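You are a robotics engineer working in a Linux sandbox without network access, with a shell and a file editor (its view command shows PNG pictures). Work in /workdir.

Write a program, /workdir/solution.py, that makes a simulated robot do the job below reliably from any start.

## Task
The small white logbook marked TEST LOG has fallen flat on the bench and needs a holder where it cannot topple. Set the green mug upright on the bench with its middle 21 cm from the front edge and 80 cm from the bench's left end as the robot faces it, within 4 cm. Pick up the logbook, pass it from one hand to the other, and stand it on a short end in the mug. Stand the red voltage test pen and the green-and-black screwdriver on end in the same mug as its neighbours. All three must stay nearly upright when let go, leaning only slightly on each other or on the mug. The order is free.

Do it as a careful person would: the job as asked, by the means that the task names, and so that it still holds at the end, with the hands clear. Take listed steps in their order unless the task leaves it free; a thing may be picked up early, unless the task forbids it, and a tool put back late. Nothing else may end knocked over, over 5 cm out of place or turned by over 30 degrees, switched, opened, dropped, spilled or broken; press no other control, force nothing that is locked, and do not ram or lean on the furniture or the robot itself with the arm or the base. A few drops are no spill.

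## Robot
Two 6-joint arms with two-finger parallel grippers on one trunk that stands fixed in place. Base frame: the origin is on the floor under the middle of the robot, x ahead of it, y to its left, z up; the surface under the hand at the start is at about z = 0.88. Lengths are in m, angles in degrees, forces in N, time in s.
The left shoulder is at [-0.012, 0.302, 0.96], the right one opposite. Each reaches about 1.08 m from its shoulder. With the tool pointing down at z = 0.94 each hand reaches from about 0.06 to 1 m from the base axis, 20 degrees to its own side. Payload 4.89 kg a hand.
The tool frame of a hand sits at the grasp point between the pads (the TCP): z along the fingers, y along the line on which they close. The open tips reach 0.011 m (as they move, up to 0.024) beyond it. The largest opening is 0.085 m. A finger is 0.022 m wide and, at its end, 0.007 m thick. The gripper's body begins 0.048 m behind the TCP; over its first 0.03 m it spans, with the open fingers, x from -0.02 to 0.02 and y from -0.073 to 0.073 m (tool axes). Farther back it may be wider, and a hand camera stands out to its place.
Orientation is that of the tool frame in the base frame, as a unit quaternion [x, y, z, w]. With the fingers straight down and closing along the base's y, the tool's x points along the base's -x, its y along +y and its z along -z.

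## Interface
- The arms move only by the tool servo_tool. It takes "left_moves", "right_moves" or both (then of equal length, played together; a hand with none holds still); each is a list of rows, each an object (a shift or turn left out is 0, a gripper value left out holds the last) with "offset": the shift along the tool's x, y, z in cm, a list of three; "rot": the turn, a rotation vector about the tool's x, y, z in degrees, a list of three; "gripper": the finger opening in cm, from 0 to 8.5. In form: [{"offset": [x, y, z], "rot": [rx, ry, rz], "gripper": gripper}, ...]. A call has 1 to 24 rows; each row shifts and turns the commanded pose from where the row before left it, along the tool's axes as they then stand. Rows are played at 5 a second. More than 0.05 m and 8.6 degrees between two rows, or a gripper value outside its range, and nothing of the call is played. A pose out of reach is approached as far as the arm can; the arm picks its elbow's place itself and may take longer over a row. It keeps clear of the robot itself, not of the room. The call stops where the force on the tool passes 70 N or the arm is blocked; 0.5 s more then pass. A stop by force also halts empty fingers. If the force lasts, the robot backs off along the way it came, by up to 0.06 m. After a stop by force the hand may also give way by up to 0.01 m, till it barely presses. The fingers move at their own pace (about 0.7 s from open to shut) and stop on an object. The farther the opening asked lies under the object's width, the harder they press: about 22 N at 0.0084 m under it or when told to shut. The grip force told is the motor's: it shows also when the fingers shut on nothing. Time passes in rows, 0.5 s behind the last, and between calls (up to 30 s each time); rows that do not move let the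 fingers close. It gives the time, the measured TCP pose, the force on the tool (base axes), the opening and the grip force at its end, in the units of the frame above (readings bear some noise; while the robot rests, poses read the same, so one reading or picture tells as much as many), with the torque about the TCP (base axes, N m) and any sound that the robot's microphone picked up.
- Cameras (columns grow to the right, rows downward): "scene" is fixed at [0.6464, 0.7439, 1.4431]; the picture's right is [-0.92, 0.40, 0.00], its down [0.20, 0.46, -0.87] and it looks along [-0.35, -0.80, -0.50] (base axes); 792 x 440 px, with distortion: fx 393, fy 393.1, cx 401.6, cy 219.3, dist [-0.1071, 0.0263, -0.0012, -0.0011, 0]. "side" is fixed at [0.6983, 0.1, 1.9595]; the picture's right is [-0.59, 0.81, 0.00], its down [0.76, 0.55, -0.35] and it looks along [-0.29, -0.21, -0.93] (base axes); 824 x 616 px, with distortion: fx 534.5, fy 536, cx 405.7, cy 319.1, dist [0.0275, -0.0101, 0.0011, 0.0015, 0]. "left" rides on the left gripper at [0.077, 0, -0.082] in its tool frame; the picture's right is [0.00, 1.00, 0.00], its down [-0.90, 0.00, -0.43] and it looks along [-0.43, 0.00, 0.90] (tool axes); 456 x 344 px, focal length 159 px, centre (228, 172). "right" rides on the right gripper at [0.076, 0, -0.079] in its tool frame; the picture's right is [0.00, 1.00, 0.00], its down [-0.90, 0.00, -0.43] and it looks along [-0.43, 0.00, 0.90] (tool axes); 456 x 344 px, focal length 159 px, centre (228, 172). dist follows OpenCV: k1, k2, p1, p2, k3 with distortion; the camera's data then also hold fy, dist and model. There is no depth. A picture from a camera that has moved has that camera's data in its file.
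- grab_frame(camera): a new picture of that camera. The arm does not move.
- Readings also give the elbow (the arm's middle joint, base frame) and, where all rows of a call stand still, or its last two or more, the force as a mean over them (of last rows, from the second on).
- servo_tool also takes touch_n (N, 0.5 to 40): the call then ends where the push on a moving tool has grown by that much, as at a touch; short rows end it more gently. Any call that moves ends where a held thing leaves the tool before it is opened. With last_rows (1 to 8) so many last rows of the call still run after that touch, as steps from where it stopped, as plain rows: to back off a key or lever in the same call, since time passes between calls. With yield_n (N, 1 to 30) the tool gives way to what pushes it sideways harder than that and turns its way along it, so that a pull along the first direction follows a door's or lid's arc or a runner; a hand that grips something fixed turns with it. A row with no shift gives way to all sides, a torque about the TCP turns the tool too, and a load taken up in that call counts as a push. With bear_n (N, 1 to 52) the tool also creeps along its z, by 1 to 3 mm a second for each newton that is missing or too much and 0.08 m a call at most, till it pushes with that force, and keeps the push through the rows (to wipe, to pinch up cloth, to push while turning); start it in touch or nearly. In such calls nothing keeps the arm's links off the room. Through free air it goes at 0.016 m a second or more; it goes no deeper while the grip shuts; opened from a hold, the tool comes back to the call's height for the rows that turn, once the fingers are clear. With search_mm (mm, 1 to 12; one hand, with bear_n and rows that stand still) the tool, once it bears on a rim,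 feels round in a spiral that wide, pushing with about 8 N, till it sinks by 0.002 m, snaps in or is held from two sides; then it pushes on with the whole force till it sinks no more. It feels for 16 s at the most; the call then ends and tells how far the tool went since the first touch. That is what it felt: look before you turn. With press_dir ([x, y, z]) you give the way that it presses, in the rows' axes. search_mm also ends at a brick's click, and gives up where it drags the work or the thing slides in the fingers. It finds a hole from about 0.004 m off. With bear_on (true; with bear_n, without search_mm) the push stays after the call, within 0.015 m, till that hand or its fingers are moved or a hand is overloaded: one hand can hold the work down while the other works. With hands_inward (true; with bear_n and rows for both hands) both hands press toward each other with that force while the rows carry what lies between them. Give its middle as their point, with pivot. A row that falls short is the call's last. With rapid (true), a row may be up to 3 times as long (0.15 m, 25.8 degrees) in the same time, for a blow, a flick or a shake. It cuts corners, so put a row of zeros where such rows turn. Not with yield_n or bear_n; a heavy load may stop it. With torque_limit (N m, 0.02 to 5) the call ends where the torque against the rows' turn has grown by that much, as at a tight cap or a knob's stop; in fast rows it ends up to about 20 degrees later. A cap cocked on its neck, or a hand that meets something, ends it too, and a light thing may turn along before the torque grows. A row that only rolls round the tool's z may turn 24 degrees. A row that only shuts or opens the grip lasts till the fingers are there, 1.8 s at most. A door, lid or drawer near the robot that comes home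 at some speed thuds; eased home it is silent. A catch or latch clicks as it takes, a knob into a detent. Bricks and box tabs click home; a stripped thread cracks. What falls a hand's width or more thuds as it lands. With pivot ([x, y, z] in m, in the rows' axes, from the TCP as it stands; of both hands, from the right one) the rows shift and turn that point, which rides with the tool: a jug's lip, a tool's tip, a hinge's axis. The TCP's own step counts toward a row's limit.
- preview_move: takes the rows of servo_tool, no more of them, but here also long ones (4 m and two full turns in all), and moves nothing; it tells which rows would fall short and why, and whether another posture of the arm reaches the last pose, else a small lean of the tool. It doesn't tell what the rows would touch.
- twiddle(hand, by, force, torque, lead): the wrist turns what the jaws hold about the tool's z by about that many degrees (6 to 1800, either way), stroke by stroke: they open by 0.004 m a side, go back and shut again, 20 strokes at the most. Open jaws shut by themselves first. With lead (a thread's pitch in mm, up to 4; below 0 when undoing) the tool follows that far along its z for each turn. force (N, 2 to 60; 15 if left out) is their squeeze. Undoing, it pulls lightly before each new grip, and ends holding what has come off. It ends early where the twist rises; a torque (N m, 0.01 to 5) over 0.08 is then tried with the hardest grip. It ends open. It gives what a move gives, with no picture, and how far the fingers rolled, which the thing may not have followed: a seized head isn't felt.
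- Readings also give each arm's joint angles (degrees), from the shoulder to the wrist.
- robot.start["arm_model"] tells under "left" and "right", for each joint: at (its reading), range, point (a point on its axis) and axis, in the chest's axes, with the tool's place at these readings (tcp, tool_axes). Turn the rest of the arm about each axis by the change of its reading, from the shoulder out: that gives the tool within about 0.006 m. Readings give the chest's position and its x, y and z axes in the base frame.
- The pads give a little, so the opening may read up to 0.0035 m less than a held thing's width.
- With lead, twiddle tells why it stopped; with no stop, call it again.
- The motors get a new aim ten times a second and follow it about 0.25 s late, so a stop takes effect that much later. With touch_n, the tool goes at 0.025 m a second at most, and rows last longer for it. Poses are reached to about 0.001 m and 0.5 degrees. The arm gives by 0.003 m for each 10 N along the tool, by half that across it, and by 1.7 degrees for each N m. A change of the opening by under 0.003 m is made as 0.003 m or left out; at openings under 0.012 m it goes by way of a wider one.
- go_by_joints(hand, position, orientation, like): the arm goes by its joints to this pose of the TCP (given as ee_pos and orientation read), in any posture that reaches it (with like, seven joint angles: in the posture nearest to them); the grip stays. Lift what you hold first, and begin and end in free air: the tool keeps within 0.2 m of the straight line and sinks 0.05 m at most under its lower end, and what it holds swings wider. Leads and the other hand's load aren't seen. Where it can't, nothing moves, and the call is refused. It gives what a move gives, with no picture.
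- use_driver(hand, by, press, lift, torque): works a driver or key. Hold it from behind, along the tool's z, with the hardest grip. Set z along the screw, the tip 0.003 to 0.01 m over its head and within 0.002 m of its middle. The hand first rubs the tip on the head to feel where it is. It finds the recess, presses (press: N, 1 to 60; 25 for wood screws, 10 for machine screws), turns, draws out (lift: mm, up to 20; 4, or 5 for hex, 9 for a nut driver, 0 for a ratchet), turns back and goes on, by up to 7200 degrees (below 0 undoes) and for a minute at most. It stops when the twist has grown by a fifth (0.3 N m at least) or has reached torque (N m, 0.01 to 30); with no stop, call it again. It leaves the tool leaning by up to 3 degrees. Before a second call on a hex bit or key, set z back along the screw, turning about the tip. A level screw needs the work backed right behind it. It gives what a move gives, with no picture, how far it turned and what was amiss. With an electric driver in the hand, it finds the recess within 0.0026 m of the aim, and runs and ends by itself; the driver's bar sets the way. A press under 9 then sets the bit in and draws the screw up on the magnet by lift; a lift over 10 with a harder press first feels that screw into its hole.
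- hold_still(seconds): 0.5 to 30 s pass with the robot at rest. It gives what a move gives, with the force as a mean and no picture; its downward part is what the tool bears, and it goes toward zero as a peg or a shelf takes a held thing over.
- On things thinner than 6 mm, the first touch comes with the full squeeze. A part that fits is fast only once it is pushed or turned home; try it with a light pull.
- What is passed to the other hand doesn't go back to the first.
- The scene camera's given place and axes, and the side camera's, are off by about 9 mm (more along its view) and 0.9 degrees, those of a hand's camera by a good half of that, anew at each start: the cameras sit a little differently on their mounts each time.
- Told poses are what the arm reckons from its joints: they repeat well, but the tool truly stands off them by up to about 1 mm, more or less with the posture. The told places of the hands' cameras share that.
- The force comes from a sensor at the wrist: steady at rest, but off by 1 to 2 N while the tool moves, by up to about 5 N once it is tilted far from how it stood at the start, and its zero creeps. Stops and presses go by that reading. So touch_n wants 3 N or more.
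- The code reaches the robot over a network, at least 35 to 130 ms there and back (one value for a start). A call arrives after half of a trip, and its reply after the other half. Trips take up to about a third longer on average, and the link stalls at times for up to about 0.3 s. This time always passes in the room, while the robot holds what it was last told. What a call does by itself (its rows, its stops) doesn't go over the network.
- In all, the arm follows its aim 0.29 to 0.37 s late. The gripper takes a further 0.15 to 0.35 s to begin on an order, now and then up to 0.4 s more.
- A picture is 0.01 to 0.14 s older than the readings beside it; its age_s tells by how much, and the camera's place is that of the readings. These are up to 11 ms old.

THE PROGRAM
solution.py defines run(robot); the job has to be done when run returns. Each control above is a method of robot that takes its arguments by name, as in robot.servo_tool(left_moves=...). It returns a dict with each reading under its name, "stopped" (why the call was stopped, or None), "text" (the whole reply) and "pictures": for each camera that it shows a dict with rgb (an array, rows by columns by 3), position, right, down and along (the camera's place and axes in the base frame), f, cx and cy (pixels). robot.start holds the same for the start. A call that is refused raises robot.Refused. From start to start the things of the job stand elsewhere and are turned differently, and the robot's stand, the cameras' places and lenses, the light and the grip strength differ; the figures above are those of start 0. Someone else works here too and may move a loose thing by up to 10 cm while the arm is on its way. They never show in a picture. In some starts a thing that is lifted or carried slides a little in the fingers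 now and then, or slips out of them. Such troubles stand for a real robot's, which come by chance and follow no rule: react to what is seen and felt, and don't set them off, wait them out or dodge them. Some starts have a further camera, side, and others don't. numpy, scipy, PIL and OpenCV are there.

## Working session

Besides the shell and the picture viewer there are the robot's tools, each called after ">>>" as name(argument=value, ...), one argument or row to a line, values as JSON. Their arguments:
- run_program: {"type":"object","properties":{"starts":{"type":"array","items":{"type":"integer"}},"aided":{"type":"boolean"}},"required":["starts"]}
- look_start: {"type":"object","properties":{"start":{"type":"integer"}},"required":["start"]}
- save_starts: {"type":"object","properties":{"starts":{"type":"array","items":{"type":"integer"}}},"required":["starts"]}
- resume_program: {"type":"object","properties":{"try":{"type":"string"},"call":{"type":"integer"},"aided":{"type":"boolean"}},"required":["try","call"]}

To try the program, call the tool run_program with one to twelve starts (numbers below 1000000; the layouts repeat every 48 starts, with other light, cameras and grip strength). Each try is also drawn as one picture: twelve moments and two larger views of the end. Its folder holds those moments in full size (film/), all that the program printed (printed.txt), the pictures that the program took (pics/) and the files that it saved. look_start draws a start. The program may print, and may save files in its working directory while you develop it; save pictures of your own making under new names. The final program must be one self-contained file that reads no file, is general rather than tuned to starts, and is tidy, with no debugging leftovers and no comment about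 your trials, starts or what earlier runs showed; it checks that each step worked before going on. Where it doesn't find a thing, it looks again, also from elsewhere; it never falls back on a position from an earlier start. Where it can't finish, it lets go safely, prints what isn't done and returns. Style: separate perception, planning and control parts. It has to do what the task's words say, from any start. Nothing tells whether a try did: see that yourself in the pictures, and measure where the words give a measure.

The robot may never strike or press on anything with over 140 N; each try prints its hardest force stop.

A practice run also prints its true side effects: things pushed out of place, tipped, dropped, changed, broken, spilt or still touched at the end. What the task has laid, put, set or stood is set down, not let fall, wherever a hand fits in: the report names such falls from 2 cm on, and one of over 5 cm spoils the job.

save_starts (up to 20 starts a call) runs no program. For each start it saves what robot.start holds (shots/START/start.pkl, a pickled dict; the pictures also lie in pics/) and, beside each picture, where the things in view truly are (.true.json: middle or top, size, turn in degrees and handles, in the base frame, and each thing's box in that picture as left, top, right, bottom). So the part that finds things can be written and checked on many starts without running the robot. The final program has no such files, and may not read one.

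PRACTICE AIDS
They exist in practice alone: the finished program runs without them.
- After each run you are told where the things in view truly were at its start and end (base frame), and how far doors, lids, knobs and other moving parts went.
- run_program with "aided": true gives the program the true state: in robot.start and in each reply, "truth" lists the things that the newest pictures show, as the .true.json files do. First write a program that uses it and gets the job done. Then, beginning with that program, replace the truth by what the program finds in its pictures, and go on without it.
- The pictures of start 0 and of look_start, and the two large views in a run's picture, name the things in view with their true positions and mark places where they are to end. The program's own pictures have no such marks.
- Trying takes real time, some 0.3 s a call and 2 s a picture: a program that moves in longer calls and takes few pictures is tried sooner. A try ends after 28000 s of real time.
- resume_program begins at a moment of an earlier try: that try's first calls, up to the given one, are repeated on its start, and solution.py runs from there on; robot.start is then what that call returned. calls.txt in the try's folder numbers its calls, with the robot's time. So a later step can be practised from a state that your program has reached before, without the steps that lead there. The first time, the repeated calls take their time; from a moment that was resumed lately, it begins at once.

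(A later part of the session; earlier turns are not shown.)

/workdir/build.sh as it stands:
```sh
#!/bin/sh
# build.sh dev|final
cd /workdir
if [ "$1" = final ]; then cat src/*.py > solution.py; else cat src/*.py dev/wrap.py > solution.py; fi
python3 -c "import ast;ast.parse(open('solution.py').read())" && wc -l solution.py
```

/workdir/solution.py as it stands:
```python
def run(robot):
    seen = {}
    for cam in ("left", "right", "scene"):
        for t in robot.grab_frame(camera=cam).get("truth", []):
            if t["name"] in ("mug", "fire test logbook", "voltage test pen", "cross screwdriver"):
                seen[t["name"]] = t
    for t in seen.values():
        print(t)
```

>>> resume_program(
  try="023_start912522",
  call=161,
  aided=true,
)

```text
start 912522: the program ran to its end; ended at 336 s after 3 calls; force stops 0; side effects: none; picture: runs/025_start912522/film.png
truly, at the start (base frame, m): mug middle [0.59, -0.275, 0.927], turned 69.0 degrees; repair bench top top [0.78, -0.1, 0.88], turned -90.0 degrees; fire test logbook middle [0.524, 0.249, 0.886], turned 63.0 degrees; voltage test pen middle [0.666, 0.334, 0.888], turned -103.0 degrees; cross screwdriver middle [0.441, -0.12, 0.895], turned 71.0 degrees; cable lug middle [0.75, -0.214, 0.886], turned 99.0 degrees; sleeved wire splice middle [0.775, -0.42, 0.883], turned 85.0 degrees; voltage test pen switch middle [0.677, 0.382, 0.899], turned to -20.0 degrees (shut -20.0, open 20.0); cable lug middle [0.795, -0.202, 0.886], turned 92.0 degrees; sleeved wire splice middle [0.82, -0.43, 0.883], turned 94.0 degrees; amber bulb middle [0.78, -0.58, 0.938], turned 90.0 degrees; cartridge fuse middle [0.75, -0.087, 0.89], turned 98.0 degrees; cable lug middle [0.84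, -0.19, 0.886], turned 85.0 degrees; crimping lever middle [0.983, -0.224, 1.143], turned to -0.0 degrees (shut 0.0, open 75.0); fuse tester switch middle [0.825, -0.092, 0.915], turned to -20.0 degrees (shut -20.0, open 20.0)
truly, at the end (base frame, m): mug middle [0.619, 0.014, 0.927], turned 69.0 degrees; repair bench top top [0.78, -0.1, 0.88], turned -90.0 degrees; fire test logbook middle [0.621, -0.003, 0.957], turned -156.0 degrees; voltage test pen middle [0.605, 0.014, 0.954], turned 1.0 degrees; cross screwdriver middle [0.595, -0.012, 0.988], turned 178.0 degrees; penlight cell middle [0.55, 0.56, 0.886], turned 170.0 degrees; remote battery bay spring contact middle [0.566, 0.63, 0.908], slid to -0.0 (shut 0.0, open 0.008); guest room remote middle [0.59, 0.63, 0.892], turned -90.0 degrees; guest room remote power key middle [0.658, 0.63, 0.899], slid to -0.0 (shut 0.0, open 0.003); sponge middle [0.51, 0.745, 0.896]
truly, parts that move: voltage test pen switch turns from -20 (shut) to 20 (open) degrees: -20 at the start, -20 to -19.8 on the way, -19.8 at the end; crimping lever turns from 0 (shut) to 75 (open) degrees: -0 at the start, -0 to -0 on the way, -0 at the end; fuse tester switch turns from -20 (shut) to 20 (open) degrees: -20 at the start, -20 to -20 on the way, -20 at the end; remote battery bay spring contact slides from 0 (shut) to 8 (open) mm: -0 at the start, -0 to -0 on the way, -0 at the end; guest room remote power key slides from 0 (shut) to 3 (open) mm: -0 at the start, -0 to -0 on the way, -0 at the end; guest room smoke alarm test key slides from 0 (shut) to 3 (open) mm: -0 at the start, -0 to -0 on the way, -0 at the end; smoke alarm battery bay spring contact slides from 0 (shut) to 6 (open) mm: -0 at the start, -0 to -0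 on the way, -0 at the end; guest room hair dryer reset key slides from 0 (shut) to 3 (open) mm: -0 at the start, -0 to -0 on the way, -0 at the end
{'name': 'mug', 'centre': [0.619, 0.014, 0.927], 'size': [0.116, 0.078, 0.095], 'yaw': 69.0, 'tilt': 0, 'foot_top_z': [0.88, 0.975], 'handles': [[0.638, 0.064, 0.935]]}
{'name': 'fire test logbook', 'centre': [0.621, -0.003, 0.957], 'size': [0.14, 0.06, 0.012], 'yaw': -156.0, 'tilt': 90, 'foot_top_z': [0.887, 1.027]}
{'name': 'voltage test pen', 'centre': [0.605, 0.014, 0.954], 'size': [0.135, 0.02, 0.017], 'yaw': 1.0, 'tilt': 90, 'foot_top_z': [0.887, 1.022]}
{'name': 'cross screwdriver', 'centre': [0.595, -0.012, 0.988], 'size': [0.204, 0.034, 0.031], 'yaw': 178.0, 'tilt': 93, 'foot_top_z': [0.886, 1.091], 'handles': [[0.599, -0.012, 0.932]]}
```

```bash
cd /workdir && ./build.sh final && cmp solution.py runs/023_start912002/solution.py && echo identical
for s in 912105 912262 912417 912314 912471; do echo "== $s"; ls runs/023_start$s/pics | grep png | sed 's/.png//' | tr '\n' ' '; echo; done; sed -n 1560,1580p solution.py; grep -n "def feel" -A16 solution.py
```

```text
1789 solution.py
identical
== 912105
000_left 000_right 000_scene 000_side 004_left 006_left 008_left 011_left 013_left 015_left 018_left 022_left 024_left 028_right 031_right 033_right 035_right 038_right 040_right 044_right 047_right 050_right 059_left 061_left 065_right 068_right 071_right 075_right 085_right 087_right 091_left 095_left 101_right 102_left 113_right 114_left 131_right 133_right 137_right 140_right 147_right 148_left 164_right 167_right 169_right 172_right 178_right 179_left 195_right 197_right 
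== 912262
000_left 000_right 000_scene 000_side 004_left 006_left 008_left 011_left 013_left 015_left 018_left 022_left 025_left 029_right 032_right 034_right 036_right 039_right 041_right 045_right 048_right 051_right 060_left 063_left 067_right 069_right 072_right 076_right 086_right 089_right 099_right 101_right 104_right 107_right 115_left 116_right 127_left 128_right 145_left 147_left 149_left 153_left 158_left 159_right 176_left 178_left 181_right 185_right 190_right 191_left 207_right 209_right 
== 912417
000_left 000_right 000_scene 000_side 004_left 006_left 008_left 011_left 013_left 016_left 018_left 022_left 025_left 029_right 032_right 034_right 036_right 039_right 041_right 045_right 048_right 051_right 055_right 065_right 068_right 072_left 076_left 082_right 083_left 095_right 096_left 114_right 116_right 120_left 123_left 129_left 131_left 135_right 137_right 141_left 144_left 150_left 151_right 167_left 170_left 173_right 176_right 182_right 183_left 199_right 201_right 
== 912314
000_left 000_right 000_scene 000_side 004_left 006_left 008_left 011_left 013_left 015_left 018_left 022_left 025_left 029_right 032_right 034_right 036_right 039_right 041_right 045_right 048_right 051_right 055_right 065_right 067_right 071_left 075_left 084_left 086_left 088_left 091_left 094_right 097_right 101_left 104_left 111_right 112_left 123_right 124_left 141_right 143_right 146_left 150_left 157_left 158_right 174_left 176_left 180_right 183_right 189_right 190_left 206_right 208_right 
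== 912471
000_left 000_right 000_scene 000_side 004_left 006_left 008_left 011_left 013_left 015_left 018_left 022_left 024_left 029_right 031_right 034_right 036_right 038_right 041_right 045_right 047_right 050_right 054_right 064_right 066_right 070_left 074_left 083_left 085_left 087_left 090_left 093_right 096_right 100_left 103_left 110_right 111_left 122_right 123_left 140_right 142_right 145_left 149_left 154_left 155_right 172_left 174_left 177_right 181_right 186_right 187_left 203_right 205_right 
            scene.failed_grasps.pop()
            scene.note_taken(shape)
            hand.move(shifted(hand.pose, (MUG_LIFT if shape is MUG else 0.05) * UP))
            return hand
        scene.lost.add(shape)
        raise Setback(f"the {shape.name} could not be grasped")

    def put_down(self, hand, frame):
        """Carry the load to a pose on the bench, lower it till it rests and let go."""
        shape, tool = hand.load, hand.tool_for(frame)
        self.travel(hand, shifted(tool, (MUG_LIFT if shape is MUG else 0.02) * UP))
        hand.feel(shifted(tool, -0.006 * UP), touch=5.0, step=0.002)
        self.scene.note(shape, frame)
        hand.open(hand.opening + 0.024)
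        hand.move(shifted(hand.pose, HOVER * UP))

    def put_away(self, hand):
        self.park(hand.other)
        self.put_down(hand, self.scene.mug_landing(hand) if hand.load is MUG else self.scene.free_spot(hand))

    def move_aside(self, shape):
1359:    def feel(self, goal, touch=4.0, step=0.005):
1360-        """Go slowly straight to the goal. True if something was touched on the way."""
1361-        return self._play(line(self.pose, goal, step=step)[1:], touch=touch)
1362-
1363-    def back_off(self, distance=0.08):
1364-        """Draw the fingers back along their length, gently at first."""
1365-        goal = backed_off(self.pose, distance)
1366-        if self.arm.can_follow([goal]):
1367-            self.feel(backed_off(self.pose, 0.035), touch=10.0)
1368-            self.move(goal)
1369-
1370-    def open(self, opening):
1371-        self.load = None
1372-        self.rig.servo(**{f"{self.name}_moves": [{"gripper": 100.0 * min(opening, FULL_OPENING)}]})
1373-
1374-    def close_on(self, shape, hold, width):
1375-        """Shut the fingers on a thing. Unless they stop at about its width, open them again and return False."""
```

View /workdir/runs/023_start912105/film.png

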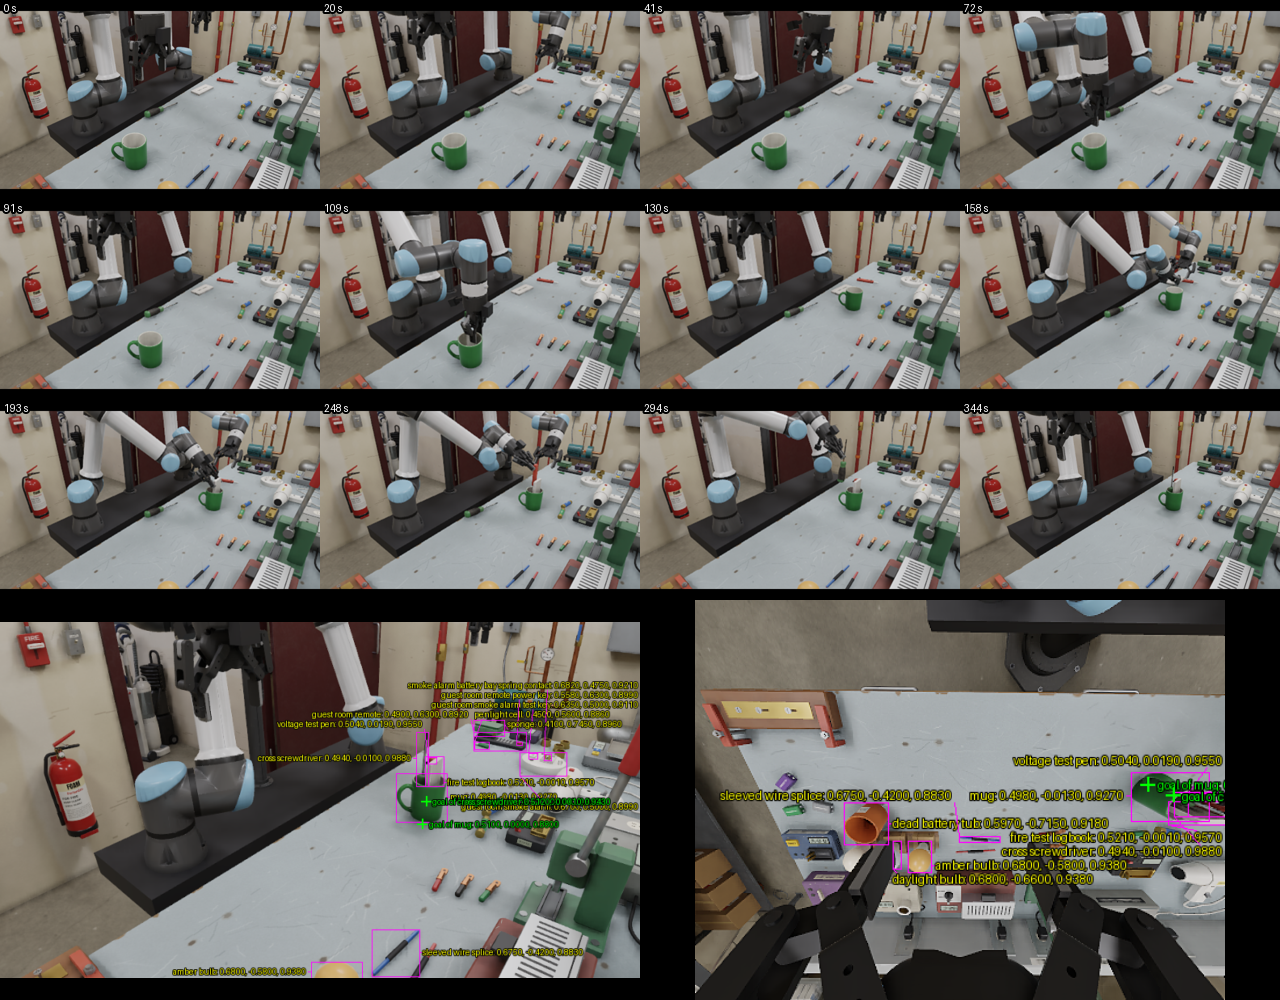

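```bash
cd /workdir && python - <<'EOF'
import cv2, numpy as np
sets={912105:['047_right','050_right','068_right','071_right'],
912262:['048_right','051_right','069_right','072_right'],
912417:['120_left','123_left','141_left','144_left'],
912314:['071_left','075_left','084_left','101_left'],
912471:['070_left','074_left','083_left','100_left']}
rows=[]
for s,ns in sets.items():
    r=[]
    for n in ns:
        im=cv2.resize(cv2.imread(f'runs/023_start{s}/pics/{n}.png'),(360,272))
        cv2.putText(im,f'{s} {n}',(4,16),0,0.5,(0,255,255),1); r.append(im)
    rows.append(np.hstack(r))
cv2.imwrite('/tmp/fin/setbacks2.png',np.vstack(rows))
EOF
for s in 912314 912471; do echo "== $s"; sed -n 58,68p runs/023_start$s/calls.txt | tr '\n' ';'; echo; done
```

```text
== 912314
58 110.8 s servo_tool;59 111.0 s grab_frame;60 113.5 s servo_tool;61 114.7 s servo_tool;62 117.3 s servo_tool;63 118.8 s servo_tool;64 121.8 s servo_tool;65 125.4 s servo_tool;66 125.5 s grab_frame;67 127.6 s servo_tool;68 127.7 s grab_frame;
== 912471
58 106.9 s servo_tool;59 107.0 s grab_frame;60 109.3 s servo_tool;61 110.5 s servo_tool;62 113.0 s servo_tool;63 114.5 s servo_tool;64 117.8 s servo_tool;65 121.2 s servo_tool;66 121.3 s grab_frame;67 123.3 s servo_tool;68 123.4 s grab_frame;
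```

View /tmp/fin/setbacks2.png

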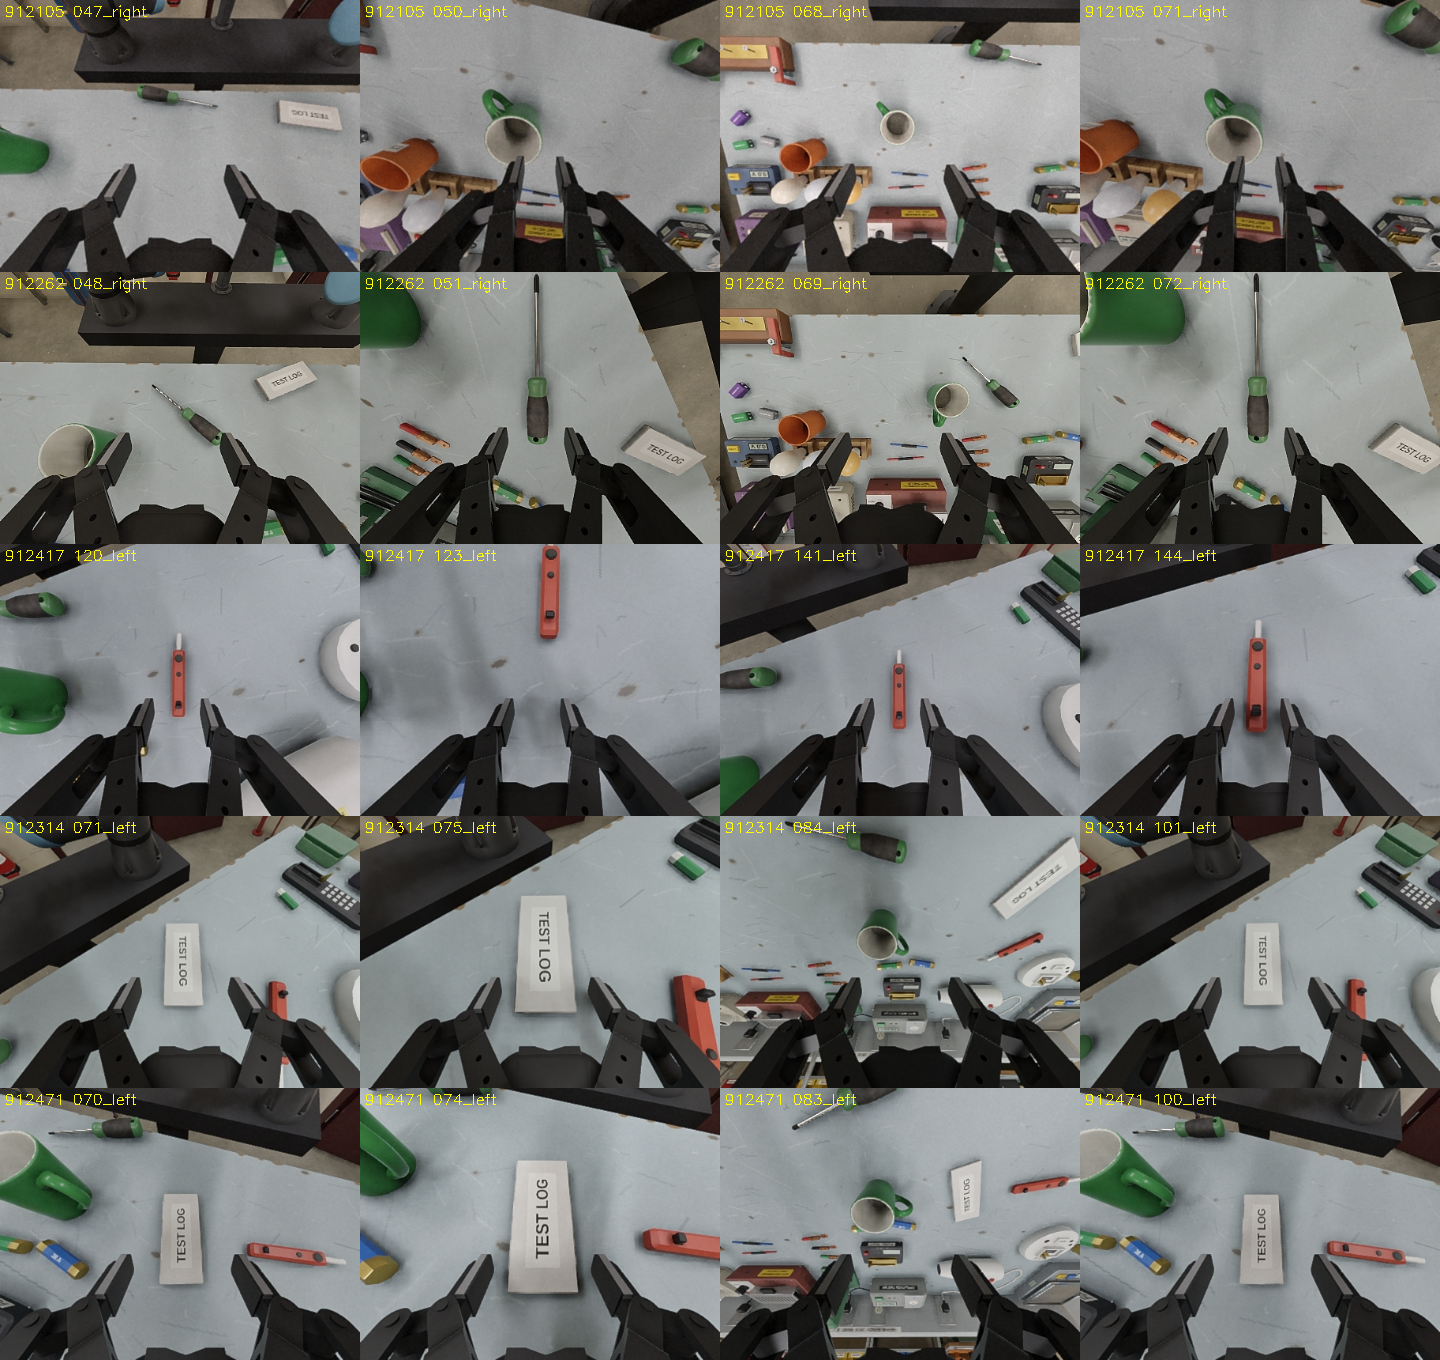

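```bash
cd /workdir && cmp solution.py runs/023_start912575/solution.py && cmp solution.py runs/018_start40/solution.py && python -m py_compile solution.py && echo "final = tested" && grep -n "^import\|^from" solution.py && tail -n 22 solution.py
```

```text
final = tested
11:import collections
12:import functools
13:import itertools
14:from dataclasses import dataclass
16:import cv2
17:import numpy as np
18:from scipy.optimize import least_squares
19:from scipy.spatial import ConvexHull, cKDTree
20:from scipy.spatial.distance import cdist
21:from scipy.spatial.transform import Rotation
            return False

    def recover(self):
        if not any(self.attempt(self.clear_hands) for _ in range(3)):
            self.attempt(self.let_go)

    def work(self):
        tries = collections.Counter()
        while steps := self.open_steps():
            words, action = steps[0]
            tries[words] += 1
            if tries[words] > TRIES:
                break
            if not self.attempt(action):
                self.recover()
        self.recover()
        for words, _ in steps:
            print(f"Not done: {words}.")


def run(robot):
    Job(robot).work()
```

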